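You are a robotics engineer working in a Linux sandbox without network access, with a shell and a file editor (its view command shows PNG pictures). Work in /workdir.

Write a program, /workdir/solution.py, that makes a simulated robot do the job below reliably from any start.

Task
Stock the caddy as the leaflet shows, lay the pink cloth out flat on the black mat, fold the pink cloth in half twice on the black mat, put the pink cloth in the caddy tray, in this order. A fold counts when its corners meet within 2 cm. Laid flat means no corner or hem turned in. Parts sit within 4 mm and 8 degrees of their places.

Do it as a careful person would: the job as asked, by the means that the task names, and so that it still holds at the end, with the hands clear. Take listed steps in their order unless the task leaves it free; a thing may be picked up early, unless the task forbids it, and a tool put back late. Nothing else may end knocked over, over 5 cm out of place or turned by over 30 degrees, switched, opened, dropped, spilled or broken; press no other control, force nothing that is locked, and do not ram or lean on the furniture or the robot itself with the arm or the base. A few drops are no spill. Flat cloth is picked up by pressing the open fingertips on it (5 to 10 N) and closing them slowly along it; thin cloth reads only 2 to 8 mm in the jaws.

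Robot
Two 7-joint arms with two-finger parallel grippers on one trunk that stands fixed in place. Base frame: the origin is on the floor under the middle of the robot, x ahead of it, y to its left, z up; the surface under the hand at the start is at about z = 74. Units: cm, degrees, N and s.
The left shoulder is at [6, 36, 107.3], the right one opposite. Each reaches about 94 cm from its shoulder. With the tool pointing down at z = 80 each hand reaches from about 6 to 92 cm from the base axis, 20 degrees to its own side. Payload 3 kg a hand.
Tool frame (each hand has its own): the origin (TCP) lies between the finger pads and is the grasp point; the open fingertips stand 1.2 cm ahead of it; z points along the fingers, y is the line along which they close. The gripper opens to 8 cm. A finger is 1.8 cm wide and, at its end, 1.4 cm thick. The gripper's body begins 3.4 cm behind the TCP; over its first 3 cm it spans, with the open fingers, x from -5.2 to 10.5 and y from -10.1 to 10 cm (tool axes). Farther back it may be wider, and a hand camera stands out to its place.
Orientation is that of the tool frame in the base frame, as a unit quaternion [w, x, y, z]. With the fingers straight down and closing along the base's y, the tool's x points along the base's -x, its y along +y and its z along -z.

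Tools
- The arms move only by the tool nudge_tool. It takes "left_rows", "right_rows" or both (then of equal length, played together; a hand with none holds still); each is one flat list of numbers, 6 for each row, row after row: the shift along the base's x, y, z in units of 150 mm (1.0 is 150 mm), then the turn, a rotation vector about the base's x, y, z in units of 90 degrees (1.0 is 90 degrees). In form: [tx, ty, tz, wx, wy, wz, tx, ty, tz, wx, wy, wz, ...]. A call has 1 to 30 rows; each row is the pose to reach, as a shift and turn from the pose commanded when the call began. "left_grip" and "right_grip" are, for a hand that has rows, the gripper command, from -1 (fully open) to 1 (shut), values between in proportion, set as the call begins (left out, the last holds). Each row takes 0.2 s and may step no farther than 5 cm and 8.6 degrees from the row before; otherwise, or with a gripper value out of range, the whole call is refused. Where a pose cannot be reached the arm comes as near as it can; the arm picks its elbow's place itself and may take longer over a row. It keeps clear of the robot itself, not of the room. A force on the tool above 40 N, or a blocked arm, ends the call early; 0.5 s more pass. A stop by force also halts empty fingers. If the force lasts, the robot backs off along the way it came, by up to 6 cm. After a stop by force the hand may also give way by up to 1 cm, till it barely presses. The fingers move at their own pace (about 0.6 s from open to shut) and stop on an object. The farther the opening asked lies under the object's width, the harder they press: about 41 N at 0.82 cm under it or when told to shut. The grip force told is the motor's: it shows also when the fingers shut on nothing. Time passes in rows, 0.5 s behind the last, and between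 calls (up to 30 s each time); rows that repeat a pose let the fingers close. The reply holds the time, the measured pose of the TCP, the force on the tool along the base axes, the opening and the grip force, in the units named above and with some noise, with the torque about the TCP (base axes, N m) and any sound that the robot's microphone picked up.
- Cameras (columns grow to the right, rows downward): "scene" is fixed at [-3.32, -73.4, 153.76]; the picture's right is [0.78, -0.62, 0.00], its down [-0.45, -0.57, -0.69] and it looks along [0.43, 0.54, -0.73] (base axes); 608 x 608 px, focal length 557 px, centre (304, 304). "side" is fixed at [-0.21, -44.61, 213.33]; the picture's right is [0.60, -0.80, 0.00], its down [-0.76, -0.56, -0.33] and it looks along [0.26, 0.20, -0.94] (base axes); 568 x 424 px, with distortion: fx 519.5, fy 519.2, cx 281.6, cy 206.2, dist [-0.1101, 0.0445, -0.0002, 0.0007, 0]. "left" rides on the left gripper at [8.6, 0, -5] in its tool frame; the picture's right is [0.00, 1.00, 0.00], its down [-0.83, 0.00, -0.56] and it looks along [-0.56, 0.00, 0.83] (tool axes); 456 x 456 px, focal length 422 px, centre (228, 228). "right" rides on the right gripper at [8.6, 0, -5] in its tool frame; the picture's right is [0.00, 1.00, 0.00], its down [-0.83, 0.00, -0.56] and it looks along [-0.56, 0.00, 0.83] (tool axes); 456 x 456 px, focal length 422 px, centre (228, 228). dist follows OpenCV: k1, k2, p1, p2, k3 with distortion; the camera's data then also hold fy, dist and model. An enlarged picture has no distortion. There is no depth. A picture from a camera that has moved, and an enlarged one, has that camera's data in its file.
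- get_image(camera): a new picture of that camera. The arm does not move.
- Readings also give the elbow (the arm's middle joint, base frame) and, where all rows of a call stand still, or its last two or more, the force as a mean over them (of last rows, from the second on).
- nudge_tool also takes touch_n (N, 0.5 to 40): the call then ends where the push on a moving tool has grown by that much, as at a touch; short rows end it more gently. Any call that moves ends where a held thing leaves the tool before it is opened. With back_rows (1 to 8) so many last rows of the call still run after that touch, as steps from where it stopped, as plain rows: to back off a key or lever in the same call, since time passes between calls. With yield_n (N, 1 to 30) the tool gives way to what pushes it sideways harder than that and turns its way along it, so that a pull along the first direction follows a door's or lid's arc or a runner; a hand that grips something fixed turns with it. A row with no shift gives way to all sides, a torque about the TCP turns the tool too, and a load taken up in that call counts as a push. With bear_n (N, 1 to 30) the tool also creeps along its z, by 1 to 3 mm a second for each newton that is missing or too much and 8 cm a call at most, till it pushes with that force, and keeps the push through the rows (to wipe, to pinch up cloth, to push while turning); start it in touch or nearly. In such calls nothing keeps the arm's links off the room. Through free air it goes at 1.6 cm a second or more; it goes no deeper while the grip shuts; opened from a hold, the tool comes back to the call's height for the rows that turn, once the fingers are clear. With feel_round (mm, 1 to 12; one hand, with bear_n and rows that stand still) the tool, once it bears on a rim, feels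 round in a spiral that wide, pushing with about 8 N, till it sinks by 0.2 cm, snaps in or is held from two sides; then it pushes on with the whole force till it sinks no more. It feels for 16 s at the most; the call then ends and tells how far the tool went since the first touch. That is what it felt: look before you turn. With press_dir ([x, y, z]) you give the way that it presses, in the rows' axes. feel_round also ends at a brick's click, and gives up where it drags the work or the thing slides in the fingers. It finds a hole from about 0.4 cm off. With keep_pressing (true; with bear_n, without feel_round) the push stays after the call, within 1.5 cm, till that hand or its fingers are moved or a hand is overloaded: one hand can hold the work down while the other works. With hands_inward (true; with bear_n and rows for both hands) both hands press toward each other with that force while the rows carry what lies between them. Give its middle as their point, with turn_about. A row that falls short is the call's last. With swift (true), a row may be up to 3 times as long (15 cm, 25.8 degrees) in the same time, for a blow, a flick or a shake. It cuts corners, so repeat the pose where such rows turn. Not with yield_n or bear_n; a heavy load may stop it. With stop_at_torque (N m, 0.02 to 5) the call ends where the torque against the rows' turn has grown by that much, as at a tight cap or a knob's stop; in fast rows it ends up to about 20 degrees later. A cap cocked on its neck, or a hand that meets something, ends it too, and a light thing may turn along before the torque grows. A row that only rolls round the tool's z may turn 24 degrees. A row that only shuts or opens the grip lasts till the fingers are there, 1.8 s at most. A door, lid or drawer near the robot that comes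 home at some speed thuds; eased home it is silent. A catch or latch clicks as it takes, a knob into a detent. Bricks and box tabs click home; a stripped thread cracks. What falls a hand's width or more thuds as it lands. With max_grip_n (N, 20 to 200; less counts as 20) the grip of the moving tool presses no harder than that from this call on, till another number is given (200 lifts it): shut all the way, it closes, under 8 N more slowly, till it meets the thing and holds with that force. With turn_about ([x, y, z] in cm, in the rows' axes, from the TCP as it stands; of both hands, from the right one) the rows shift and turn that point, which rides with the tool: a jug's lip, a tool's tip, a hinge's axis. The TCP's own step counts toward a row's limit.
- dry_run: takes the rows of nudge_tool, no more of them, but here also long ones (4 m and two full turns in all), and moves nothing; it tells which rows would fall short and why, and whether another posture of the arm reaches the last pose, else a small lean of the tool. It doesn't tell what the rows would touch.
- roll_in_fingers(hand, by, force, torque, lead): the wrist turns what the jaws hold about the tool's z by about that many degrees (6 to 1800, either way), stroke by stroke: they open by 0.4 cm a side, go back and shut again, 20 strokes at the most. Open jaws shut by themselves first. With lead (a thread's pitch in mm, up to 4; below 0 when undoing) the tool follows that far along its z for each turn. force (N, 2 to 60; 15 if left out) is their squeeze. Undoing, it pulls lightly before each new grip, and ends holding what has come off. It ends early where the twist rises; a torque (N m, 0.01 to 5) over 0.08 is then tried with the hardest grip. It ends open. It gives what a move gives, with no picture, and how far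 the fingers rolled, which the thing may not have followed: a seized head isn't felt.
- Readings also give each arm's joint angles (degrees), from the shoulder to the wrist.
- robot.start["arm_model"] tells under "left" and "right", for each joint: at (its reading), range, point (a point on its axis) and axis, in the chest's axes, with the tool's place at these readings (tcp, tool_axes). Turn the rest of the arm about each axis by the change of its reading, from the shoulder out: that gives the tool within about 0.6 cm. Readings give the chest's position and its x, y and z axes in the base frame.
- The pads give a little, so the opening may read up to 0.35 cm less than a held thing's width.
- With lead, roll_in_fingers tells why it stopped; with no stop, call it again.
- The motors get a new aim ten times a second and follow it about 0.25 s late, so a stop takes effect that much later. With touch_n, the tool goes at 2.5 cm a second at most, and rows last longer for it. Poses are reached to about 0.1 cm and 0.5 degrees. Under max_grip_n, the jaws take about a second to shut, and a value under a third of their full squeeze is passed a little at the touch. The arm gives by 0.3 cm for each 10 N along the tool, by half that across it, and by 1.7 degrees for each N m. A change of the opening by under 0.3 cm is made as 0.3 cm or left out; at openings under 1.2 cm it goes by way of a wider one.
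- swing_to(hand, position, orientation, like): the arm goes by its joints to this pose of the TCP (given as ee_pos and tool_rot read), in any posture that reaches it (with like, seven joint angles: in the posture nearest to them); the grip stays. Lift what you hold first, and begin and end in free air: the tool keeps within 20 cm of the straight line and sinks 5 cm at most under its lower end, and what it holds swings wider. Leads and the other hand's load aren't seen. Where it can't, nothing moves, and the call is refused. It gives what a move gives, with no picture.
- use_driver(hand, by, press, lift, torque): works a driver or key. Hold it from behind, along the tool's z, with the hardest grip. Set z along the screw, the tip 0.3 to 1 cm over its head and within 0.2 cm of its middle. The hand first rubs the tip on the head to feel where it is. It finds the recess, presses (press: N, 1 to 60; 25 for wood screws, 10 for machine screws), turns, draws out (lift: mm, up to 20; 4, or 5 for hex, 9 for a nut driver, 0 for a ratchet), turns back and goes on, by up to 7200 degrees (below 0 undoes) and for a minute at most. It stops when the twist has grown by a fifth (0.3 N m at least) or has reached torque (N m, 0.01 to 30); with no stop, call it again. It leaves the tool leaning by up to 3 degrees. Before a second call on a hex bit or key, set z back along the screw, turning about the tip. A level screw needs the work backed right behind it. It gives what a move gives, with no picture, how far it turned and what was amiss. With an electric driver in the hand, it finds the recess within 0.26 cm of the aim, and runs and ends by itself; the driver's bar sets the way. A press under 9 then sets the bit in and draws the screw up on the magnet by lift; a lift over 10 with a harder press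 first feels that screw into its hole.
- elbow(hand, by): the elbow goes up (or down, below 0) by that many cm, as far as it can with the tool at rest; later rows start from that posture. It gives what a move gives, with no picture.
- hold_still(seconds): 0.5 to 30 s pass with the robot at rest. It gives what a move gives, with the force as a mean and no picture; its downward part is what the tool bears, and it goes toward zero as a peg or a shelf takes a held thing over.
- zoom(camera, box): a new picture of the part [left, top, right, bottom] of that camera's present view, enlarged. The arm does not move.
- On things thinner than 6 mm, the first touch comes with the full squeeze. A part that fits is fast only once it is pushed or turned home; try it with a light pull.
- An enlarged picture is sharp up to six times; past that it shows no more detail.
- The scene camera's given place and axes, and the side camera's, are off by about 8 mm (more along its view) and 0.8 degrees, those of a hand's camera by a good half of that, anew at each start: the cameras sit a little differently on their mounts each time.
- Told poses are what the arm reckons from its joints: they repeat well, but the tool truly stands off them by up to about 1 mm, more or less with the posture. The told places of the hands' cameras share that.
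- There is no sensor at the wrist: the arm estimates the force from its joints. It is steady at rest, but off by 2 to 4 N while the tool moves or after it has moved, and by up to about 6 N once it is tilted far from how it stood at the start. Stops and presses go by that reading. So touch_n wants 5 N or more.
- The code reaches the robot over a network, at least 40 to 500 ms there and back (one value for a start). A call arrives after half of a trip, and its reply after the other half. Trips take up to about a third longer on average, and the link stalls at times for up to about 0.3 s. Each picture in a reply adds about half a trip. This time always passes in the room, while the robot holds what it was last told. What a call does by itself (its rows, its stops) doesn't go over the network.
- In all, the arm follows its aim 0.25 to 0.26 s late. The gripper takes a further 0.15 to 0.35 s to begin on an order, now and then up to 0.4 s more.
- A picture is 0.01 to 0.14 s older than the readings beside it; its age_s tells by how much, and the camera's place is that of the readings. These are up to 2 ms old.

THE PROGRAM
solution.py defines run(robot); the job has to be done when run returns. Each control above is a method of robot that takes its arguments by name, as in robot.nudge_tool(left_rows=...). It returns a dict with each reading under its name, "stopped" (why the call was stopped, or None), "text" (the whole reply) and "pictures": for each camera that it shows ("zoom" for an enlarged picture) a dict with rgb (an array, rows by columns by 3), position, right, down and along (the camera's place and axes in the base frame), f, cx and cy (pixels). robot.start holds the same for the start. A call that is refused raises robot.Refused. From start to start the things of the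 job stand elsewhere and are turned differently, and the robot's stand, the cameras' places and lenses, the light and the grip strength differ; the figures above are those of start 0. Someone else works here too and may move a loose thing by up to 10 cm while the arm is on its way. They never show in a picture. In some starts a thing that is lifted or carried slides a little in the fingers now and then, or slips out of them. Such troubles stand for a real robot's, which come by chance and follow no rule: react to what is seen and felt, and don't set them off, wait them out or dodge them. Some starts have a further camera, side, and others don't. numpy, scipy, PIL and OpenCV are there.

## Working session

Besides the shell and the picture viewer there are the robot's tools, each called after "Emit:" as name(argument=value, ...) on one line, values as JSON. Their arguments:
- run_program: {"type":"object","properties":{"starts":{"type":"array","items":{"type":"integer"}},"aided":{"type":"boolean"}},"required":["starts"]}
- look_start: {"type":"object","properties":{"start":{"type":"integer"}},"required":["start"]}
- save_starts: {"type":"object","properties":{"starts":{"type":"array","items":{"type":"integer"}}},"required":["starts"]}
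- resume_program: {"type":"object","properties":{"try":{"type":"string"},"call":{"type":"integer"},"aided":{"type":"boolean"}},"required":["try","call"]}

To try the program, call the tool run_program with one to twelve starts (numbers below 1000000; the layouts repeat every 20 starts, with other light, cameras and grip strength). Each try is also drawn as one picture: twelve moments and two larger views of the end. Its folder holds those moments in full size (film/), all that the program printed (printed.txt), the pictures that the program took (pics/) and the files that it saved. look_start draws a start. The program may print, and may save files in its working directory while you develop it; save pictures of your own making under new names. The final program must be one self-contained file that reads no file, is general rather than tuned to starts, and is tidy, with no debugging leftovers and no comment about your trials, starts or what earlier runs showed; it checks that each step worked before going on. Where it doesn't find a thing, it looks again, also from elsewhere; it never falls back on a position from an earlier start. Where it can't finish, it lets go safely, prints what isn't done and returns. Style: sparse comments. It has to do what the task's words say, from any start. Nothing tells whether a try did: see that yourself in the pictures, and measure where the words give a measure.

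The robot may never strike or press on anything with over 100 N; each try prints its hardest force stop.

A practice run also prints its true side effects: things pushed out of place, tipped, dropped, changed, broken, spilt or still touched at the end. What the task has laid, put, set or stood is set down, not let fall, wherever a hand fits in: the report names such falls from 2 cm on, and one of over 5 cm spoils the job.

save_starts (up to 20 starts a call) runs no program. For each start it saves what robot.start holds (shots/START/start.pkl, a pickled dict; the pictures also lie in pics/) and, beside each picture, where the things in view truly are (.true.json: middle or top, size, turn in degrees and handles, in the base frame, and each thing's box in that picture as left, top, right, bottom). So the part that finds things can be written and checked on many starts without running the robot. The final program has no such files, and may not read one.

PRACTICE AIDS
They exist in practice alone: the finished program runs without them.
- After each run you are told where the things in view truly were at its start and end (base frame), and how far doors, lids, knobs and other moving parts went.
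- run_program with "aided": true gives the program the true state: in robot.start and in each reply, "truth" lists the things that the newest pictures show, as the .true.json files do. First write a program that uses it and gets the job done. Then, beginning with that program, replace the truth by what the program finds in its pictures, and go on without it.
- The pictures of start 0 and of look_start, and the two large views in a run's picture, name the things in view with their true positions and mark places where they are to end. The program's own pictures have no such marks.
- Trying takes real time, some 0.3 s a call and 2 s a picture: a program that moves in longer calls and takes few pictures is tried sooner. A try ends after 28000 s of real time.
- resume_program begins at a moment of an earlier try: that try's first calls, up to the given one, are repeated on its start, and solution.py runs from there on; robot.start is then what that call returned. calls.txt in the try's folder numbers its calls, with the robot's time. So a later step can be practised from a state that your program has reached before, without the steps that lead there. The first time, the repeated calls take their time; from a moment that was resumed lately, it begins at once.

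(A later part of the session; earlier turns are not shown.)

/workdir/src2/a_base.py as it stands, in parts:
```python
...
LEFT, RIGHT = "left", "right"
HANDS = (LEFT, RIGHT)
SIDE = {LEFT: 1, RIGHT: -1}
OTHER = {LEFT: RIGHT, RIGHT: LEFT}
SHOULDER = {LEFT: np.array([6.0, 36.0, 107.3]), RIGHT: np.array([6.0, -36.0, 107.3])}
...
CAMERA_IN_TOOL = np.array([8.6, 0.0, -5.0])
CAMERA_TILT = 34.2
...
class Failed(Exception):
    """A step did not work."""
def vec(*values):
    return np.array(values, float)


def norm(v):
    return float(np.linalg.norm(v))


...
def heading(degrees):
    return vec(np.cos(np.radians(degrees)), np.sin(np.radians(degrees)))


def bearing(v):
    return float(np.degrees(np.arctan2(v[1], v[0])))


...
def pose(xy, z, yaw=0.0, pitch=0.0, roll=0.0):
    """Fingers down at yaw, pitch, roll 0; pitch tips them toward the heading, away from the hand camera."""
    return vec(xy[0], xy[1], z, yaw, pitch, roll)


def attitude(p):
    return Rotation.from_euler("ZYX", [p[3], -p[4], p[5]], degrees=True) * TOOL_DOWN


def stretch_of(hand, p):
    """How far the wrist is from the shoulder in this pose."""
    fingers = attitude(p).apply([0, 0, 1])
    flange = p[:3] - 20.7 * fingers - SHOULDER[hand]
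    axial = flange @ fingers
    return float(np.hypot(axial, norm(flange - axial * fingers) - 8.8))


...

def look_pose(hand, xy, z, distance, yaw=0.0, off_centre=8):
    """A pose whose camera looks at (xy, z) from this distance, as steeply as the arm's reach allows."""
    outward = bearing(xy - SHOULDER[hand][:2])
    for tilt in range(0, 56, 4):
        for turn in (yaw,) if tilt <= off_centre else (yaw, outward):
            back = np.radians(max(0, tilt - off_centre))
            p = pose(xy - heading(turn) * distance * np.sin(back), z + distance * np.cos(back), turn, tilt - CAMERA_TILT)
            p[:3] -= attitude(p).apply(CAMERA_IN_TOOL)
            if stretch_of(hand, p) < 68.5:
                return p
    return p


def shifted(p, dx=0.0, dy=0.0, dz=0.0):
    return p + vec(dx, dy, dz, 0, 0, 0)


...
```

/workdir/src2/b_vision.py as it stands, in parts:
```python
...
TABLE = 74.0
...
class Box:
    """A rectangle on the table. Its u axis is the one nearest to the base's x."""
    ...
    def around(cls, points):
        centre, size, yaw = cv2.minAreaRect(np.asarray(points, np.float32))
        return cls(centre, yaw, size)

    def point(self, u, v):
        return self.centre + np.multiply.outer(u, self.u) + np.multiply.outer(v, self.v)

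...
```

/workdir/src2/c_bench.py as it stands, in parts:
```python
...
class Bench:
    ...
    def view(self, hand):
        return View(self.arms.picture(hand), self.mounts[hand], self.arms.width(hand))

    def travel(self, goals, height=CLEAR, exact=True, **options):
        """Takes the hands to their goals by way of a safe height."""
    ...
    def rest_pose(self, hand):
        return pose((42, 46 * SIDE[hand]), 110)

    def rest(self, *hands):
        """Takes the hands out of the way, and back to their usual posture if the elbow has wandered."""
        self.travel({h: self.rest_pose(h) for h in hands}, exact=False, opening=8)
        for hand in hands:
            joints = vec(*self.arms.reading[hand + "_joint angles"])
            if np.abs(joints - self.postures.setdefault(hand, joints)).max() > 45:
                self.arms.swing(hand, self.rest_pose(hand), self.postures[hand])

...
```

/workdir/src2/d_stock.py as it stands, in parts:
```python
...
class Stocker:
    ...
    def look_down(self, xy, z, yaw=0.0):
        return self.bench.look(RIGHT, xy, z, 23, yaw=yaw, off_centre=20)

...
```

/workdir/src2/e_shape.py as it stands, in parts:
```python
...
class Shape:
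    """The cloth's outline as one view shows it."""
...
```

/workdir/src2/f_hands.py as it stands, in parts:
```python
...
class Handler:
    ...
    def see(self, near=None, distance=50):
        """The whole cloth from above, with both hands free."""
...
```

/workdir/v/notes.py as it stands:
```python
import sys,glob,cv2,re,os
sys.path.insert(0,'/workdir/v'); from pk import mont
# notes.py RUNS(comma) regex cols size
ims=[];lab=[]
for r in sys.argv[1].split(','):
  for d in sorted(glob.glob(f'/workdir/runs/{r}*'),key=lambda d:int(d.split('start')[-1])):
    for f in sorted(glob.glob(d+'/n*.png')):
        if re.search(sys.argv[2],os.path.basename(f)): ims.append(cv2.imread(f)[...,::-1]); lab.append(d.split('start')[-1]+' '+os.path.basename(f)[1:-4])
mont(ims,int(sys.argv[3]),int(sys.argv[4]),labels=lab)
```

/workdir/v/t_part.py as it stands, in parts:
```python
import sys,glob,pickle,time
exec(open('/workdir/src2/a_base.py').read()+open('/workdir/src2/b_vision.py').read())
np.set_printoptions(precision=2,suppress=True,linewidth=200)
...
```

```bash
cd /workdir && cat src2/e_shape.py src2/f_hands.py
```

```text
# ---------------------------------------------------------------- the cloth in pictures

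CLOTH = 30.0
CLOTH_LEVEL = MAT_TOP + 0.1
PINCH_OPENING = 4.5


def pink_mask(view):
    red, green, blue = cv2.split(view.smooth)
    excess, share = red - green, (red - green) / (red + green + 8)
    pink = view.hue_mask(295, 358, 0.14) & (excess > 14)
    if pink.sum() < 200:
        return np.zeros_like(pink)
    nearby = cv2.dilate(excess, np.ones((7, 7), np.uint8))
    coloured = cv2.dilate((share > 0.55 * np.median(share[pink])).astype(np.uint8), np.ones((5, 5), np.uint8)) > 0
    return coloured & (excess > np.maximum(0.3 * nearby, 7)) & (blue > 0.93 * green) & view.clear


class Shape:
    """The cloth's outline as one view shows it."""

    def __init__(self, view, level=CLOTH_LEVEL):
        self.view = view
        self.plan = plan = Plan(view.ground(view.centre, level), 42, 0.1)
        outlines = plan.outlines(plan.opened(view.sample(pink_mask(view), plan.xy, level) > 0.5, 0.1))
        self.area = signed_area(outlines[0]) if outlines else 0.0
        if self.area < 15:
            return
        self.outline = outlines[0]
        cells = np.round((self.outline - plan.origin)[:, ::-1] / plan.cell).astype(np.int32)
        self.mask = cv2.fillPoly(np.zeros(plan.xy.shape[:2], np.uint8), [cells], 1)
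        self.depth = cv2.distanceTransform(self.mask, cv2.DIST_L2, 5) * plan.cell
        self.centre = plan.xy[self.mask > 0].mean(0)
        self.in_view = cv2.erode(view.sees(plan.xy, level).astype(np.uint8), plan.disc(0.5))
        self.whole = plan.at(self.in_view, self.outline).all()

    def extreme(self, direction):
        along = self.outline @ unit(direction)
        return self.outline[along > along.max() - 0.12].mean(0)

    def inward(self, tip, radius=6.0):
        near = (self.mask > 0) & (np.linalg.norm(self.plan.xy - tip, axis=2) < radius)
        return bearing(self.plan.xy[near].mean(0) - tip)

    def tips(self):
        """The outline's pointed places, those that stick out most first."""
        points = self.outline
        ahead, behind = np.roll(points, -35, 0) - points, np.roll(points, 35, 0) - points
        angle = np.degrees(np.arctan2(cross(ahead, behind), (ahead * behind).sum(1))) % 360
        sharp = np.flatnonzero((angle == ndimage.minimum_filter1d(angle, 50, mode="wrap")) & (angle < 135))
        reach = {k: norm(points[k] - self.centre) + 0.3 * points[k][1] - max(angle[k] - 95, 0) / 8 for k in sharp}
        return [points[k] for k in sorted(reach, key=reach.get, reverse=True)] + [self.centre]

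    def room(self, spots, yaw):
        """How far inside the outline the edges of both open fingertips come down, for a pinch at each spot."""
        return np.array([self.plan.at(self.depth, spots + side * (PINCH_OPENING / 2 + 0.5) * heading(yaw + 90)
                                      + edge * heading(yaw)) for side in (-1, 1) for edge in (-0.45, 0.45)])

    def pinch_near(self, tip, yaw):
        """The place near tip where both fingertips come down on cloth, or astride a narrow end."""
        spots = Plan(tip, 6, 0.15).xy.reshape(-1, 2)
        middle, distance = self.plan.at(self.depth, spots), np.linalg.norm(spots - tip, axis=1)
        cost = np.abs(distance - 3.3) + 5 * np.maximum(distance - 4.2, 0) - 1.5 * np.minimum(middle, 1.5)
        return spots[np.argmin(cost + 1.5 * np.maximum(0.4 - self.room(spots, yaw), 0).sum(0))]

    def pinch_inside(self, corner, yaw):
        """The place nearest to the corner where both fingertips are well on the cloth."""
        spots = Plan(corner, 9, 0.1).xy.reshape(-1, 2)
        short = np.maximum(0.9 - self.room(spots, yaw).min(0), 0)
        return spots[np.argmin(np.linalg.norm(spots - corner, axis=1) + 30 * short)]

    def corners(self, box):
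        """The outermost points toward the box's near right, far right, far left and near left."""
        return np.array([self.extreme(a * box.u + b * box.v) for a, b in ((-1, -1), (1, -1), (1, 1), (-1, 1))])

    def hem_at(self, point, outward):
        """Where the line through point in this direction leaves the cloth."""
        line = point + np.outer(np.arange(-8, 8, 0.05), outward)
        inside = np.flatnonzero(self.plan.at(self.mask, line))
        return line[inside[-1]] if len(inside) else point

    def frame(self):
        """Where straight lines through the four hems meet, in the order of corners()."""
        box = Box.around(self.outline)
        points, normals, levels = self.outline - box.centre, [], []
        for normal, _, half in box.sides():
            tangent = vec(-normal[1], normal[0])
            hem = points[(np.abs(points @ tangent) < 0.7 * half) & (points @ normal > 0)]
            slope, level = np.polyfit(hem @ tangent, hem @ normal, 1) if len(hem) > 9 else (0, 0)
            normals.append(normal - slope * tangent)
            levels.append(level)
        return np.array([box.centre + np.linalg.lstsq([normals[k], normals[k + 1]], [levels[k], levels[k + 1]], rcond=None)[0]
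                         for k in (-2, -1, 0, 1)])

    def hem_lengths(self):
        """Of the right, far, left and near hem."""
        frame = self.frame()
        return np.linalg.norm(np.roll(frame, -1, 0) - frame, axis=1)

    def shortfalls(self):
        """How far the cloth stays short of each corner of its frame."""
        return np.array([0.0 if self.plan.at(self.mask, c) else np.linalg.norm(self.outline - c, axis=1).min()
                         for c in self.frame()])


# ---------------------------------------------------------------- handling cloth

EMPTY = 0.13
LAY_RUN = (0.0, 3.5, 8.5, 19.5, 45.0)
LAY_HEIGHT = (3.4, 5.3, 8.8, 18.8, 46.0)
HAND_BODY = np.array([(x, y, -3.4) for x, half in ((-5.2, 10), (0, 10), (5.2, 10), (8, 4), (11, 3))
                      for y in np.linspace(-half, half, 7)])


def touching(xy, z, yaw, pitch):
    """The leaning pose whose fingertips come down with their lower edge at xy."""
    p = pose(xy, z, yaw, pitch)
    return shifted(p, *-attitude(p).apply([0.9 * np.clip(pitch / 4, -1, 1), 0, FINGERTIP])[:2])


class Handler:
    """The ways of taking, carrying and putting down the cloth."""

    def __init__(self, bench):
        self.bench, self.arms, self.mat = bench, bench.arms, bench.mat
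        self.holding = set()
        self.last_seen = self.mat.point(0, 25)

    def see(self, near=None, distance=50):
        """The whole cloth from above, with both hands free."""
        if self.arms.aim[LEFT][1] - self.arms.aim[RIGHT][1] < 12:
            self.bench.rest(*HANDS)
        spots = [self.last_seen if near is None else near] + [self.mat.point(0, v) for v in (0, 35, -35)]
        for spot in spots:
            for extra in (0, 6, 12):
                hand = min(HANDS, key=lambda h: norm(spot - SHOULDER[h][:2]) - 12 * SIDE[h])
                aside = self.bench.rest_pose(OTHER[hand])
                aside[1] = SIDE[hand] * min(SIDE[hand] * aside[1], SIDE[hand] * spot[1] - 42)
                self.bench.travel({hand: look_pose(hand, spot + vec(2, 0), TABLE, distance + extra),
                                   OTHER[hand]: aside}, exact=False, opening=8)
                shape = Shape(self.bench.view(hand))
                if shape.area < 15:
                    break
                spot = self.last_seen = shape.centre
                if shape.whole or extra == 12:
                    return shape
        raise Failed("the pink cloth was not found")

    def see_tip(self, hand, near, direction):
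        """The cloth's end in this direction, while the other hand holds it."""
        for _ in range(3):
            shape = Shape(self.bench.look(hand, near, TABLE, 34))
            if shape.area < 15:
                near = near - 10 * direction
                continue
            near = shape.extreme(direction)
            if shape.plan.at(shape.in_view, near + 2 * direction):
                return shape, near
        raise Failed("the cloth's end was not seen")

    def press(self, hands, deeper=0.15):
        """Feels for the surface with each hand, then bears on it with a few newtons."""
        for hand in hands:
            start = self.arms.aim[hand]
            self.arms.move(hand, at_height(start, TABLE + 0.6), step=0.3, touch_n=5)
            self.arms.aim[hand] = at_height(start, self.arms.aim[hand][2])
        self.arms.follow({h: [shifted(self.arms.aim[h], dz=-deeper)] for h in hands})

    def shut(self, hands):
        for _ in range(4):
            if not self.arms.set_opening(hands, 0, rows=2):
                break
            self.arms.follow({h: [shifted(self.arms.aim[h], dz=-0.08)] for h in hands})

    def pinch(self, grips, opening=PINCH_OPENING, height=TABLE + 3.2, over=CLEAR, lift=0.9):
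        self.bench.travel({h: at_height(p, height) for h, p in grips.items()}, height=over, opening=opening)
        missing = list(grips)
        for deeper in (0.15, 0.2, 0.25):
            self.press(missing, deeper)
            self.shut(missing)
            self.arms.follow({h: [shifted(self.arms.aim[h], dz=lift)] for h in missing})
            self.holding |= {h for h in missing if self.arms.width(h) >= EMPTY}
            missing = [h for h in missing if h not in self.holding]
            if not missing:
                return
            self.arms.follow({h: [shifted(self.arms.aim[h], dz=0.8)] for h in missing})
            self.arms.set_opening(missing, opening)
        raise Failed("the fingers did not get hold of the cloth")

    def carry(self, paths, step=3.0, **options):
        """Follows the paths, leaning the hands where the reach needs it, and checks that the cloth is still held."""
        paths = {h: [leaned(h, p) for p in path] for h, path in paths.items()}
        stopped = self.arms.follow(paths, step=step, **options)
        if any(self.arms.width(h) < EMPTY - 0.03 for h in self.holding):
            raise Failed("the cloth slipped out of the fingers")
        if stopped and "touch_n" not in options:
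            raise Failed(stopped)
        return stopped

    def side_by_side(self, middle, gap, z, yaws):
        return {h: pose(middle + SIDE[h] * gap / 2 * self.mat.v, z, self.mat.yaw + yaws[h]) for h in HANDS}

    def gap(self):
        return norm(self.arms.aim[LEFT][:2] - self.arms.aim[RIGHT][:2])

    def stretch(self, middle, gap, most, z, yaws, pull=5):
        """Lifts the cloth with both hands and draws them apart till it is taut. Returns their distance."""
        start = self.side_by_side(middle, gap, z, yaws)
        rise = {h: at_height((self.arms.aim[h] * 3 + start[h]) / 4, (self.arms.aim[h][2] + z) / 2) for h in HANDS}
        self.carry({h: [rise[h], start[h]] for h in HANDS})
        taut = self.carry({h: [p] for h, p in self.side_by_side(middle, most, z, yaws).items()}, step=0.22, touch_n=pull)
        return self.gap() - (0.4 if taut else 0)

    def lay(self, ends, direction, length):
        """Draws the hanging cloth onto the table, the hands coming down to their ends along direction."""
        runs = [length] + [s for s in LAY_RUN[::-1] if s < length - 1]
        paths = {h: [at_height(shifted(end, *-direction * s), TABLE + np.interp(s, LAY_RUN, LAY_HEIGHT)) for s in runs]
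                 for h, end in ends.items()}
        top = {h: shifted(path[0], dz=3) for h, path in paths.items()}
        self.carry({h: [at_height(self.arms.aim[h], max(self.arms.aim[h][2], top[h][2] - 12)), top[h]] for h in ends})
        self.carry(paths, step=2.0)

    def release(self, hands=HANDS, opening=4.0):
        hands = [h for h in hands if h in self.holding]
        if hands:
            self.holding -= set(hands)
            self.arms.set_opening(hands, opening, rows=2)
            self.arms.follow({h: [shifted(self.arms.aim[h], dz=8)] for h in hands})

    def put_down(self):
        """After a mishap: sets down on the mat whatever is still held."""
        held = [h for h in self.holding if self.arms.width(h) >= EMPTY - 0.03]
        if len(held) == 1:
            hand = held[0]
            self.bench.rest(OTHER[hand])
            goal = pose(self.mat.point(-6, 5 * SIDE[hand]), TABLE + 40, -60 * SIDE[hand])
            self.arms.move(hand, leaned(hand, at_height(self.arms.aim[hand], goal[2])), leaned(hand, goal), step=3)
        if held:
            self.arms.follow({h: [leaned(h, at_height(self.arms.aim[h], TABLE + 6))] for h in held}, step=2.5)
            self.last_seen = np.mean([self.arms.aim[h][:2] for h in held], 0)
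        self.release()

    def beside_caddy(self, p):
        """The pose, leaned away from the parts in the caddy as far as the hand's body needs."""
        for lean in range(0, 23, 2):
            tipped = p + vec(0, 0, 0, 0, *heading(bearing(-self.mat.v) - p[3]) * lean)
            if not any(self.bench.in_caddy(xy, -0.3) for xy in (p[:3] + attitude(tipped).apply(HAND_BODY))[:, :2]):
                return tipped
        raise Failed("the caddy is in the way")

    def fingertips_at(self, hand, xy):
        return self.beside_caddy(leaned(hand, pose(xy, TABLE + 1.7, self.mat.yaw), most=20, sideways=False))

    def slide(self, starts, ends):
        """Presses the shut fingertips on the cloth's leading hem and draws it over the mat."""
        goals = {h: self.fingertips_at(h, ends[h]) for h in HANDS}
        self.bench.travel({h: shifted(goals[h], *starts[h] - ends[h], 1.2) for h in HANDS}, opening=0)
        self.press(HANDS, 0.1)
        for _ in range(3):
            if not self.arms.follow({h: [at_height(goals[h], self.arms.aim[h][2])] for h in HANDS}, step=0.45, bear_n=6):
                break
        self.arms.follow({h: [shifted(self.arms.aim[h], dz=4)] for h in HANDS})

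    def brush(self, hand, corner, outward):
        """Skims over the cloth toward a corner that has curled up."""
        end = self.fingertips_at(hand, corner + outward)
        start = shifted(end, *-9 * outward)
        self.bench.rest(OTHER[hand])
        self.bench.travel({hand: shifted(start, dz=1.8)}, opening=0)
        self.press([hand], -0.5)
        z = self.arms.aim[hand][2] - 0.42
        self.arms.move(hand, at_height(start, z), at_height(end, z), step=0.6)
        self.arms.move(hand, shifted(self.arms.aim[hand], dz=4))
```

```bash
cd /workdir && cat src2/g_spread.py src2/h_fold.py src2/t_dev.py src2/t_run.py src2/t_x.py
```

```text
# ---------------------------------------------------------------- laying the cloth flat

class Spreader:
    """Opens the crumpled cloth and lays it flat on the mat."""

    def __init__(self, handler):
        self.do, self.arms, self.mat = handler, handler.arms, handler.mat
        x, y = self.mat.centre
        self.home = self.mat.point(-1.8, 1.8)
        self.work = vec(max(45, x - 10), np.clip(0, y + 7, y + 22))
        self.near_end = self.mat.point(min(max(-16, 35 - x), 48.5 - x), 6)
        self.far_end = self.mat.point(14.5, 4.2)

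    def note(self, *what):
        pass

    def run(self):
        """Returns the cloth's outline once it lies flat."""
        shape, rounds = self.do.see(), 0
        self.note("pile", shape)
        for _ in range(9):
            try:
                if rounds >= 3 or not self.can_take(shape, -1):
                    rounds = 0
                    self.open_out(shape)
                else:
                    self.lay_again(shape, -1)
                rounds += 1
                shape = self.do.see(self.near_end + 12 * self.mat.u)
                self.note("toward", shape, shape.corners(self.mat))
                if self.can_take(shape, 1):
                    self.lay_again(shape, 1)
                    shape = self.smooth(self.do.see(self.home + 4 * self.mat.u, 44))
                    if self.is_flat(shape):
                        return shape
            except Failed as trouble:
                print(f"cloth: {trouble}; trying again")
                self.note("FAILED", trouble)
                self.do.put_down()
                shape = self.do.see()
                self.note("after", shape)
        raise Failed("the cloth does not lie flat")

    def is_flat(self, shape):
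        on_mat = (np.abs(self.mat.local(shape.outline)) < self.mat.size / 2 + 0.2).all()
        return (on_mat and shape.area > 0.97 * CLOTH ** 2 and shape.hem_lengths().min() > CLOTH - 0.7
                and shape.shortfalls().max() < 1.4)

    def take_tip(self, shape, tips):
        """Pinches one of the tips with the left hand. Returns the yaw at which the cloth trails to the right."""
        for tip in tips:
            inward = shape.inward(tip)
            yaw = wrap(inward + 35, 180) - 35
            grip = leaned(LEFT, pose(shape.pinch_near(tip, yaw), TABLE + 1.5, yaw), most=16, sideways=False)
            if stretch_of(LEFT, grip) < 70.5 and self.mat.local(grip[:2])[1] > -10:
                self.do.pinch({LEFT: grip}, height=TABLE + 7)
                return self.mat.yaw + (-90 if abs(wrap(yaw - inward)) < 90 else 70)
        raise Failed("no end of the cloth is in reach")

    def hold_diagonal(self, shape):
        """Hung by one corner, the cloth trails the opposite one; hung by any other point, it trails some corner."""
        tips, end = shape.tips(), self.work + 21 * self.mat.v
        for _ in range(4):
            self.do.bench.rest(RIGHT)
            yaw = self.take_tip(shape, tips)
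            self.do.lay({LEFT: pose(end, 0, yaw)}, self.mat.v, 41)
            shape, tip = self.do.see_tip(RIGHT, end - 31 * self.mat.v, -self.mat.v)
            self.note("kite", shape, tip, norm(tip - end))
            if norm(tip - end) > 31:
                turn = np.clip(shape.inward(tip), 60, 120)
                grip = self.do.beside_caddy(pose(shape.pinch_near(tip, turn), 0, turn))
                self.do.pinch({RIGHT: grip}, height=TABLE + 4)
                return {LEFT: yaw - self.mat.yaw, RIGHT: 90}
            self.do.release()
            tips = [tip] + shape.tips()
        raise Failed("two opposite corners were not found")

    def open_out(self, shape):
        """The taut diagonal is laid as a triangle; its upper apex and one end of the diagonal are then neighbours."""
        yaws = self.hold_diagonal(shape)
        u, v = self.mat.u, self.mat.v
        apex = self.work - 7 * u + 3 * v
        gap = self.do.stretch(apex, self.do.gap() - 3, 37, TABLE + 29, yaws, pull=8)
        self.note("diagonal", gap)
        if gap < 31:
            raise Failed("the hands do not hold opposite corners")
        ends = self.do.side_by_side(apex + 22 * u, gap, 0, yaws)
        ends[RIGHT][4] = 15
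        self.do.lay(ends, u, 24)
        self.do.release([LEFT])
        shape, tip = self.do.see_tip(LEFT, apex + 5 * u + 4 * v, -u)
        self.note("triangle", shape, tip)
        yaw = np.clip(shape.inward(tip), -30, 10)
        grip = pose(shape.pinch_near(tip, yaw), TABLE + 9, yaw)
        self.do.bench.travel({LEFT: shifted(grip, *12 * v)})
        self.do.pinch({LEFT: grip}, height=TABLE + 4, over=TABLE + 7)
        yaws = {LEFT: -50, RIGHT: 50}
        gap = self.do.stretch(self.near_end + 15 * u, 20, 28, TABLE + 36, yaws)
        self.note("edge", gap)
        self.do.lay(self.do.side_by_side(self.near_end, gap, 0, yaws), -u, 28)
        self.do.release()

    def corner_grips(self, shape, way):
        """Pinches at the two far corners (way 1) or the two near ones (way -1)."""
        corners = dict(zip((RIGHT, LEFT), shape.corners(self.mat)[[1, 2] if way > 0 else [0, 3]]))
        turn = np.clip(wrap(bearing(corners[LEFT] - corners[RIGHT]) - 90), -25, 25)
        yaws = {h: turn - 90 * SIDE[h] for h in HANDS}
        return {h: pose(shape.pinch_inside(corners[h], yaws[h]), TABLE + 1.5, yaws[h]) for h in HANDS}

    def can_take(self, shape, way):
        grips = self.corner_grips(shape, way)
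        return (shape.area > 0.6 * CLOTH ** 2 and grips[LEFT][1] - grips[RIGHT][1] > 18
                and all(22 < stretch_of(h, p) < 71 and self.mat.local(p[:2])[0] < 12.5 for h, p in grips.items()))

    def lay_again(self, shape, way):
        """Takes two corners and draws the cloth out behind them, away from the robot or toward it."""
        self.do.pinch({h: self.do.beside_caddy(p) for h, p in self.corner_grips(shape, way).items()})
        yaws, end, direction = {LEFT: -90, RIGHT: 90}, self.far_end if way > 0 else self.near_end, way * self.mat.u
        gap = self.do.stretch(end - 16 * direction, min(self.do.gap(), 26) - 1, 28, TABLE + 33, yaws)
        self.note("edge", gap)
        ends = self.do.side_by_side(end, gap, 0, yaws)
        for hand in HANDS:
            ends[hand][5] = 18 * SIDE[hand] * (way > 0)
        self.do.lay(ends, direction, 28)
        self.do.release()

    def draw_home(self, shape):
        """Draws the cloth to its place by the near hem, which unrolls what is tucked under the far one."""
        right, _, _, left = shape.frame()
        along = unit(left - right)
        outward = vec(-along[1], along[0])
        starts = {h: shape.hem_at((left + right) / 2 + SIDE[h] * 11.5 * along, outward) - 2.2 * outward for h in HANDS}
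        self.do.slide(starts, {h: self.home - (CLOTH / 2 - 1.8) * self.mat.u + SIDE[h] * 11.5 * self.mat.v for h in HANDS})

    def smooth(self, shape):
        self.note("away", shape, shape.frame(), shape.hem_lengths(), shape.shortfalls())
        for _ in range(2):
            lengths, near_hem = shape.hem_lengths(), self.mat.local(shape.frame()[[0, 3]])[:, 0].mean()
            if self.is_flat(shape) or shape.area < 0.8 * CLOTH ** 2 or lengths[3] < CLOTH - 2 or near_hem < -15.8:
                break
            self.draw_home(shape)
            shape = self.do.see(self.home, 44)
            self.note("drawn", shape, self.mat.local(shape.frame()), shape.hem_lengths(), shape.shortfalls())
        curled = shape.frame()[shape.shortfalls() > 0.9]
        if len(curled) and shape.hem_lengths().min() > CLOTH - 1:
            for corner in curled:
                self.do.brush(LEFT if corner[1] > shape.centre[1] else RIGHT, corner, unit(corner - shape.centre))
            shape = self.do.see(self.home, 44)
            self.note("brushed", shape, self.mat.local(shape.frame()), shape.hem_lengths(), shape.shortfalls())
        return shape


# ---------------------------------------------------------------- folding and stowing

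# The hands' way while the hanging fold is drawn out: distance past the middle of where it comes to lie, and height.
FOLD_WAY = ((-15.0, 20.0), (-15.0, 16.8), (-10.0, 15.0), (-5.0, 11.0), (1.0, 5.5), (5.0, 3.5), (6.5, 2.7))
STOW_WAY = ((-8.5, 17.0), (-7.0, 14.0), (-2.5, 9.0), (1.5, 5.5), (4.5, 4.0), (5.5, 3.3))


class Folder:
    """Folds by pinching both ends of the fold line, lifting till the halves hang together, and drawing them out."""

    def __init__(self, handler, home):
        self.do, self.arms, self.mat, self.home = handler, handler.arms, handler.mat, home
        self.bench = handler.bench
        self.pull, self.back = 2.0, 2.0

    def note(self, *what):
        pass

    def draw_out(self, middle, direction, thickness=0.0):
        """Lays what hangs between the hands with its middle here and the fold toward direction."""
        held = {h: self.arms.aim[h] for h in HANDS}
        across = vec(-direction[1], direction[0])
        span = held[LEFT][:2] - held[RIGHT][:2]
        across *= np.sign(across @ span)
        turn = wrap(bearing(across) - bearing(span))
        paths = {h: [shifted(p, dz=9)] for h, p in held.items()}
        for hand, p in held.items():
            line = middle + SIDE[hand] * across * norm(span) / 2
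            paths[hand] += [pose(line + s * direction, TABLE + z + thickness, p[3] + turn, p[4]) for s, z in FOLD_WAY]
        self.do.carry({h: path[:2] for h, path in paths.items()}, step=2.0)
        self.do.carry({h: path[2:] for h, path in paths.items()}, step=1.5)
        self.do.release()

    def fold_first(self, shape):
        near_right, far_right, far_left, near_left = shape.frame()
        ends = {-1: (near_left + near_right) / 2, 1: (far_left + far_right) / 2}
        line = unit(ends[1] - ends[-1])
        far = LEFT if shape.centre[1] > 0 else RIGHT
        grips = {}
        for hand, side in ((OTHER[far], -1), (far, 1)):
            spot = ends[side] - side * 1.3 * line
            worst = pose(spot - SIDE[hand] * 8 * self.mat.v, TABLE + 2, bearing(line))
            grips[hand] = touching(spot, 0, bearing(line), 15 if side < 0 else leaned(hand, worst, 16, False)[4])
        self.bench.rest(*HANDS)
        self.do.pinch(grips)
        self.draw_out(self.home, -self.mat.v)
        shape = self.do.see(self.home, 36)
        self.note("fold1", shape, shape.frame(), shape.hem_lengths(), shape.shortfalls())
        return shape

    def close_hem(self, hem, outward):
        """Where the hem lies, as the left hand's camera shows it from just above."""
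        view, steps = self.bench.view(LEFT), np.arange(-2, 2, 0.02)
        xy = hem + np.outer(np.arange(-2.5, 2.6, 0.5), (-outward[1], outward[0]))[:, None] + np.outer(steps, outward)
        cloth = view.sample(pink_mask(view), xy, MAT_TOP + 0.05) > 0.5
        self.note("before", view, hem)
        if not cloth[:, 0].all() or cloth[:, -1].any():
            raise Failed("the folded cloth is not where it was")
        return hem + np.median([steps[np.flatnonzero(line)[-1]] for line in cloth]) * outward

    def fold_second(self, shape):
        """A pinch takes only the layer that it bears on, so the upper one is drawn back a little from the open side."""
        near_right, far_right, far_left, near_left = shape.frame()
        out = heading(bearing(far_right - near_right + far_left - near_left) + 90)
        middle = shape.frame().mean(0)
        hem = shape.hem_at(middle + 7.5 * out, out) - 0.5 * out
        fold = shape.hem_at(middle - 7.5 * out, -out) + 0.3 * out
        self.bench.rest(*HANDS)
        self.bench.travel({RIGHT: touching(fold + 5 * out, TABLE + 3, bearing(out), 14),
                           LEFT: touching(hem, TABLE + 3.5, bearing(-out), 20)}, opening=5)
        hem = self.close_hem(hem, out)
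        self.do.press([RIGHT], 0.17)
        self.arms.move(RIGHT, shifted(self.arms.aim[RIGHT], *-self.pull * out), step=0.4)
        self.arms.move(LEFT, touching(hem - 0.4 * out, TABLE + 3, bearing(-out), 20))
        self.arms.settle(LEFT)
        self.note("held", self.bench.view(LEFT), hem, self.pull, self.back)
        self.do.press([LEFT])
        self.note("z", self.arms.measured(LEFT)[2], self.arms.force(LEFT))
        self.arms.move(RIGHT, shifted(self.arms.aim[RIGHT], *self.back * out), step=0.4)
        self.arms.move(RIGHT, shifted(self.arms.aim[RIGHT], dz=2.5))
        self.note("landed", self.bench.view(LEFT), hem)
        self.do.shut([LEFT])
        self.do.holding.add(LEFT)
        self.arms.move(LEFT, shifted(self.arms.aim[LEFT], dz=0.12))
        self.note("pinched", self.bench.view(LEFT), self.arms.width(LEFT))
        self.do.pinch({RIGHT: touching(fold, 0, bearing(out), 8)}, opening=5, over=TABLE + 3.2, lift=0.1)
        self.draw_out(self.mat.point(-5.3 - np.clip(self.mat.centre[0] - 62, 0, 3), 1.8), -self.mat.u, 0.2)
        shape = self.do.see(self.home - 3 * self.mat.u, 30)
        self.note("fold2", shape, shape.frame(), shape.hem_lengths(), shape.shortfalls())
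        return shape

    def stow(self, shape):
        """Scoops up the last fold, one finger on the mat and one on the cloth, and draws it out in the tray."""
        self.bench.locate_caddy()
        tray = Box(self.bench.caddy.point(0, -2.7), self.bench.caddy.yaw, (18.6, 18.6))
        box = Box.around(shape.outline)
        edge = shape.hem_at(box.point(-box.size[0] / 2, 0), -box.u)
        self.bench.travel({RIGHT: pose(edge + 2.0 * box.u, TABLE + 4, box.yaw + 90, 0, 2)}, opening=5)
        self.do.press([RIGHT], 0.12)
        for opening in np.arange(4.3, 0.7, -0.7):
            self.arms.move(RIGHT, shifted(self.arms.aim[RIGHT], *0.35 * box.u), opening=opening)
        self.do.shut([RIGHT])
        self.do.holding.add(RIGHT)
        self.note("scooped", self.arms.width(RIGHT))
        held = self.arms.aim[RIGHT]
        way = [pose(tray.centre - s * tray.u, TABLE + z, tray.yaw + 90) for s, z in STOW_WAY]
        self.do.carry({RIGHT: [shifted(held, *6 * box.u, 10), at_height(shifted(held, *10 * box.u), TABLE + 30),
                               at_height(way[0], TABLE + 30), shifted(way[0], dz=4)]}, step=2.0)
        self.do.carry({RIGHT: way}, step=1.5)
        self.do.release(opening=3)
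        shape = Shape(self.bench.look(RIGHT, tray.centre, TABLE, 32), TABLE + 1)
        self.note("tray", shape)

import pickle, time, os
np.set_printoptions(precision=1,suppress=True,linewidth=200)
LOG=open('log.txt','w')
def log(*a):
    LOG.write(' '.join(str(round(float(x),2)) if isinstance(x,(float,np.floating)) else str(x).replace('\n','') for x in a)+'\n'); LOG.flush()
class Spy:
    def __init__(s,r):
        s.r=r; s.start=r.start; s.Refused=r.Refused; s.T={t['name']:t for t in r.start.get('truth',[])}; s.t=r.start.get('time',0); s.n=0; s.k=0
        if 'left_ee_pos' not in s.start: s.start=r.hold_still(seconds=0.5); s.n+=1
    def __getattr__(s,n):
        f=getattr(s.r,n)
        def g(**k):
            o=f(**k); s.n+=1
            for t in o.get('truth',[]): s.T[t['name']]=t
            s.t=o.get('time',s.t)
            if o.get('stopped') and ('touch_n' not in k or '40 N' in o['stopped'] or 'left the' in o['stopped']): log('   !',s.t,o['stopped'][:75])
            if 'feel_round' in k: log('   feel',o['text'].split('time:')[0][:200],o['right_ee_pos'])
            return o
        return g
    def cloth(s):
        c=s.T.get('pink cloth')
        if not c: return None
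        q=np.array(c['own_corners']); d=np.linalg.norm(q[:,None]-q,axis=2)
        return (q.round(1).tolist(),c['lies_open'],c['top_z'],np.sort(d[np.triu_indices(4,1)])[[1,5]].round(1).tolist())
    def note(s,tag,*w):
        rest=[]
        for x in w:
            if isinstance(x,(Shape,View)):
                v=x.view if isinstance(x,Shape) else x
                im=v.rgb.clip(0,255).astype(np.uint8)[...,::-1].copy()
                for y in w:
                    if isinstance(y,np.ndarray) and y.shape[-1]==2:
                        for p in v.project(y.reshape(-1,2),74.4): cv2.circle(im,tuple(int(t) for t in p),3,(0,255,255),1)
                c=s.T.get('pink cloth')
                if c:
                    for i,q in enumerate(c['own_corners']):
                        p=v.project(vec(*q[:2]),q[2]); cv2.drawMarker(im,tuple(int(t) for t in np.clip(p,-999,999)),(255,255,0),cv2.MARKER_CROSS,6)
                cv2.imwrite(f'n{s.k:02d}_{tag}.png',im); pickle.dump((v.__dict__|{'smooth':None,'hsv':None,'rgb':v.rgb.astype(np.uint8)},c),open(f'n{s.k:02d}_{tag}.pkl','wb')); s.k+=1
                if isinstance(x,Shape): rest.append(f'area {x.area/900:.3f}')
            else: rest.append(x)
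        log(f'[{s.n}] {s.t:.0f}',tag,*rest,'|',s.cloth())
def setup(robot,stock=True):
    R=Spy(robot); B=Bench(R)
    of=B.arms.follow
    def follow(paths,**k):
        r=of(paths,**k)
        if r=='out of reach': log('   ! reach',R.t,{h:(p[-1].round(0).tolist(),B.arms.aim[h].round(0).tolist(),round(stretch_of(h,p[-1])),B.arms.reading[h+'_joint angles']) for h,p in paths.items()})
        return r
    B.arms.follow=follow
    st=STATES.get(f"{robot.start.get('time',0):.1f}")
    if st: B.mat=Box(*st['mat']); B.caddy=Box(*st['caddy']); B.mounts={h:np.array(m) for h,m in st['mounts'].items()}
    else:
        B.survey()
        if stock and R.start.get('time',0)<5: Stocker(B).run()
        else: B.locate_caddy()
    log('STATE',repr(dict(mat=(B.mat.centre.tolist(),float(B.mat.yaw),B.mat.size.tolist()),caddy=(B.caddy.centre.tolist(),float(B.caddy.yaw),B.caddy.size.tolist()),mounts={h:m.tolist() for h,m in B.mounts.items()})))
    H=Handler(B); op=H.pinch
    def pinch(g,**k):
        try: op(g,**k)
        finally: log('   pinch',{h:(B.arms.aim[h].round(1).tolist(),B.arms.width(h)) for h in g})
    H.pinch=pinch
    return R,B,H
def run(robot):
    try:
        R,B,H=setup(robot,True)
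        S=Spreader(H); S.note=R.note; F=Folder(H,S.home); F.note=R.note
        F.pull,F.back=((2.4,2.4),(1.8,1.8),(2.0,2.6))[int(B.mounts[LEFT][3]*1000)%3]
        sh=S.run()
        sh=F.fold_first(sh)
        sh=F.fold_second(sh)
        F.stow(sh)
        B.rest(*HANDS)
    except Failed as e: print('FAILED',e); log('FAILED',e)
def hem_line(vw,c,out,us,level=74.4):
    t=vec(-out[1],out[0]); s=np.arange(-6,5,0.04); xy=c+np.array(us)[:,None,None]*t+s[None,:,None]*out
    m=vw.sample(pink_mask(vw),xy,level)>0.5
    return np.array([s[np.flatnonzero(r)[-1]] if r.any() else -9 for r in m])
def run(robot):
    try:
        R,B,H=setup(robot,False)
        S=Spreader(H); F=Folder(H,S.home); F.note=R.note
        u,v=B.mat.u,B.mat.v; A=B.arms
        sh=H.see(B.mat.point(0,2),40); R.note('fold1',sh)
        a,b,c,d=sh.frame(); out=heading(bearing(b-a+c-d)+90); mid=sh.frame().mean(0)
        fold=sh.hem_at(mid-7.5*out,-out)+0.3*out; y=bearing(out)
        B.rest(LEFT)
        H.pinch({RIGHT:touching(fold+0.2*out,0,y,10)},opening=5,lift=0.1)
        g=A.aim[RIGHT]
        B.travel({LEFT:pose(fold+16.5*out,TABLE+3.5,y-180,8)},opening=4.5)
        R.note('z0',B.view(LEFT))
        for dz,p in ((1,16),(2,22)):
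            H.carry({RIGHT:[pose(g[:2],g[2]+dz,y,p)]},step=1.0); vw=B.view(LEFT); e=hem_line(vw,fold+13*out,out,(-4,-3,-2,2,3,4)); R.note(f'z{dz}p{p}',vw,e)
        hem=fold+(13+np.median(e))*out
        A.move(LEFT,pose(hem+1.6*out,TABLE+2.6,y-180,0)); H.press([LEFT],-0.6); z=A.aim[LEFT][2]-0.6; log('mat',z)
        A.move(LEFT,pose(hem+1.6*out,z+0.35,y-180,0)); R.note('outside',B.view(LEFT))
        A.move(LEFT,pose(hem+0.1*out,z+0.35,y-180,0),step=0.4); R.note('inside',B.view(LEFT),A.measured(LEFT)[2])
        H.press([LEFT]); log('z',A.aim[LEFT][2]+0.15,A.force(LEFT))
        H.shut([LEFT]); H.holding.add(LEFT); R.note('shut',B.view(LEFT),A.width(LEFT),A.width(RIGHT))
        H.carry({LEFT:[shifted(A.aim[LEFT],dz=2)],RIGHT:[pose(g[:2],g[2]+2,y,10)]},step=1)
        R.note('level',B.view(LEFT))
        F.draw_out(B.mat.point(-3,1.8),-u,0.2)
        sh=H.see(S.home,30); R.note('fold2',sh)
    except Failed as e: print('FAILED',e); log('FAILED',e)
```

```bash
cd /workdir && python3 - <<'E'
import re
p='src2/a_base.py'; s=open(p).read()
old=s[s.index('def look_pose'):s.index('def shifted')]
new='''def look_pose(hand, xy, z, distance, yaw=0.0, below=(0, 8)):
    """A pose whose camera looks at (xy, z) from this distance, as steeply as the arm's reach allows.

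    below: how many degrees under the picture's middle the spot may show, at least and at most."""
    outward = bearing(xy - SHOULDER[hand][:2])
    for tilt in range(below[0], 56, 4):
        back = max(0, tilt - below[1])
        for turn in (yaw,) if back < 10 else (yaw, outward):
            p = pose(xy - heading(turn) * distance * heading(back)[1], z + distance * heading(back)[0], turn, tilt - CAMERA_TILT)
            p[:3] -= attitude(p).apply(CAMERA_IN_TOOL)
            if stretch_of(hand, p) < 68.5:
                return p
    return p


'''
s=s.replace(old,new); open(p,'w').write(s)
p='src2/d_stock.py'; s=open(p).read()
s=s.replace("off_centre=20","below=(0, 20)"); open(p,'w').write(s)
p='src2/f_hands.py'; s=open(p).read()
old=s[s.index('    def see(self'):s.index('    def see_tip')]
new='''    def see(self, near=None, distance=50):
        """The whole cloth from above, with both hands free."""
        if self.arms.aim[LEFT][1] - self.arms.aim[RIGHT][1] < 12:
            self.bench.rest(*HANDS)
        spots = [self.last_seen if near is None else near] + [self.mat.point(0, v) for v in (0, 35, -35)]
        for spot in spots:
            for extra in (0, 4, 10, 18):
                hand = min(HANDS, key=lambda h: norm(spot - SHOULDER[h][:2]) - 3 * SIDE[h])
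                aside = self.bench.rest_pose(OTHER[hand])
                aside[1] = SIDE[hand] * min(SIDE[hand] * aside[1], SIDE[hand] * spot[1] - 42)
                self.bench.travel({hand: look_pose(hand, spot, TABLE, distance + extra, below=(-7, -7)),
                                   OTHER[hand]: aside}, exact=False, opening=8)
                shape = Shape(self.bench.view(hand))
                if shape.area < 15:
                    break
                spot = self.last_seen = Box.around(shape.outline).centre
                if shape.whole or extra == 18:
                    return shape
        raise Failed("the pink cloth was not found")

'''
s=s.replace(old,new); open(p,'w').write(s)
E
cat > /tmp/t.py <<'E'
exec(open('/workdir/src2/a_base.py').read())
for m in [(48,-8),(58,-8),(68,12),(53,17),(53,-23),(63,-8)]:
  for d in (30,44,50,62):
    spot=vec(*m)+vec(-1.8,1.8)
    hand = min(HANDS, key=lambda h: norm(spot - SHOULDER[h][:2]) - 3 * SIDE[h])
    p=look_pose(hand,spot,74,d,below=(-7,-7)); print(m,d,hand,p.round(0),'back',round(p[4]+34.2+7))
E
python3 /tmp/t.py
```

```text
(48, -8) 30 right [ 49.  -6.  95.   0. -41.   0.] back 0
(48, -8) 44 right [ 49.  -6. 109.   0. -41.   0.] back 0
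(48, -8) 50 right [ 49.  -6. 115.   0. -41.   0.] back 0
(48, -8) 62 right [ 46.  -6. 127.   0. -37.   0.] back 4
(58, -8) 30 right [ 59.  -6.  95.   0. -41.   0.] back 0
(58, -8) 44 right [ 57.  -6. 109.   0. -37.   0.] back 4
(58, -8) 50 right [ 57.  -6. 115.   0. -37.   0.] back 4
(58, -8) 62 right [ 48.  -6. 126.   0. -29.   0.] back 12
(68, 12) 30 left [ 66.  14.  95.   0. -33.   0.] back 8
(68, 12) 44 left [ 62.  14. 108.   0. -29.   0.] back 12
(68, 12) 50 left [ 61.  14. 114.   0. -29.   0.] back 12
(68, 12) 62 left [ 55.  14. 125.   0. -25.   0.] back 16
(53, 17) 30 left [ 54.  19.  95.   0. -41.   0.] back 0
(53, 17) 44 left [ 54.  19. 109.   0. -41.   0.] back 0
(53, 17) 50 left [ 54.  19. 115.   0. -41.   0.] back 0
(53, 17) 62 left [ 51.  19. 127.   0. -37.   0.] back 4
(53, -23) 30 right [ 54. -21.  95.   0. -41.   0.] back 0
(53, -23) 44 right [ 54. -21. 109.   0. -41.   0.] back 0
(53, -23) 50 right [ 54. -21. 115.   0. -41.   0.] back 0
(53, -23) 62 right [ 51. -21. 127.   0. -37.   0.] back 4
(63, -8) 30 right [ 61.  -6.  95.   0. -33.   0.] back 8
(63, -8) 44 right [ 60.  -6. 109.   0. -33.   0.] back 8
(63, -8) 50 right [ 56.  -6. 114.   0. -29.   0.] back 12
(63, -8) 62 right [ 50.  -6. 125.   0. -25.   0.] back 16
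```

```bash
cd /workdir && cat runs/062_start9/log.txt | cut -c1-260; python3 v/notes.py 062_start9 . 4 400
```

```text
STATE {'mat': ([53.10051523791471, 7.019013030540081], -0.1370556347714651, [35.9969105707009, 36.06188933709122]), 'caddy': ([54.80195617675781, -26.74388885498047], 0.0, [19.800003051757812, 25.19999885559082]), 'mounts': {'left': [-0.1596133816772901, 0.268
[2] 305 fold1 area 0.509 | ([[38.9, 15.2, 74.4], [39.0, 15.5, 74.5], [68.3, 15.5, 75.4], [67.7, 15.3, 74.4]], 0.52, 75.5, [1.2, 29.4])
   pinch {'right': ([53.6, 2.2, 75.7, 89.7, 10.0, 0.0], 0.25)}
[10] 331 z0 | ([[39.0, 14.6, 74.4], [39.3, 14.3, 74.6], [68.0, 14.7, 75.2], [68.1, 14.9, 74.4]], 0.48, 76.0, [0.8, 29.1])
[12] 333 z1p16 [ 1.4  1.4  1.4  0.8 -1.4 -9. ] | ([[39.0, 14.6, 74.4], [39.3, 14.3, 74.6], [68.0, 14.7, 75.2], [68.1, 14.8, 74.4]], 0.48, 77.0, [0.8, 29.1])
[14] 335 z2p22 [1.4 1.4 1.4 1.1 1.2 1.3] | ([[39.0, 14.5, 74.4], [39.6, 14.2, 74.7], [67.7, 14.7, 75.2], [68.1, 14.8, 74.4]], 0.47, 78.2, [0.9, 29.1])
mat 75.54
[19] 342 outside | ([[39.0, 14.5, 74.4], [39.6, 14.2, 74.7], [67.7, 14.7, 75.2], [68.1, 14.8, 74.4]], 0.47, 78.2, [0.9, 29.1])
[21] 344 inside 75.92 | ([[39.0, 14.5, 74.4], [39.7, 14.1, 74.7], [67.6, 14.7, 75.1], [68.1, 14.8, 74.4]], 0.47, 78.2, [0.9, 29.1])
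z 75.73 [-0.8  2.1  4.6]
[25] 354 shut 0.32 0.23 | ([[40.3, 15.2, 74.4], [40.9, 14.9, 74.6], [66.3, 15.6, 75.1], [67.2, 15.3, 74.4]], 0.45, 78.2, [1.2, 26.9])
[27] 357 level | ([[40.6, 15.3, 74.4], [41.2, 15.0, 74.7], [65.9, 15.7, 75.2], [66.9, 15.5, 74.4]], 0.45, 79.0, [1.3, 26.3])
[34] 375 fold2 area 0.264 | ([[56.6, 15.3, 74.4], [55.0, 15.6, 74.4], [56.2, 15.8, 75.8], [56.8, 14.6, 74.4]], 0.26, 76.4, [1.5, 2.1])
```

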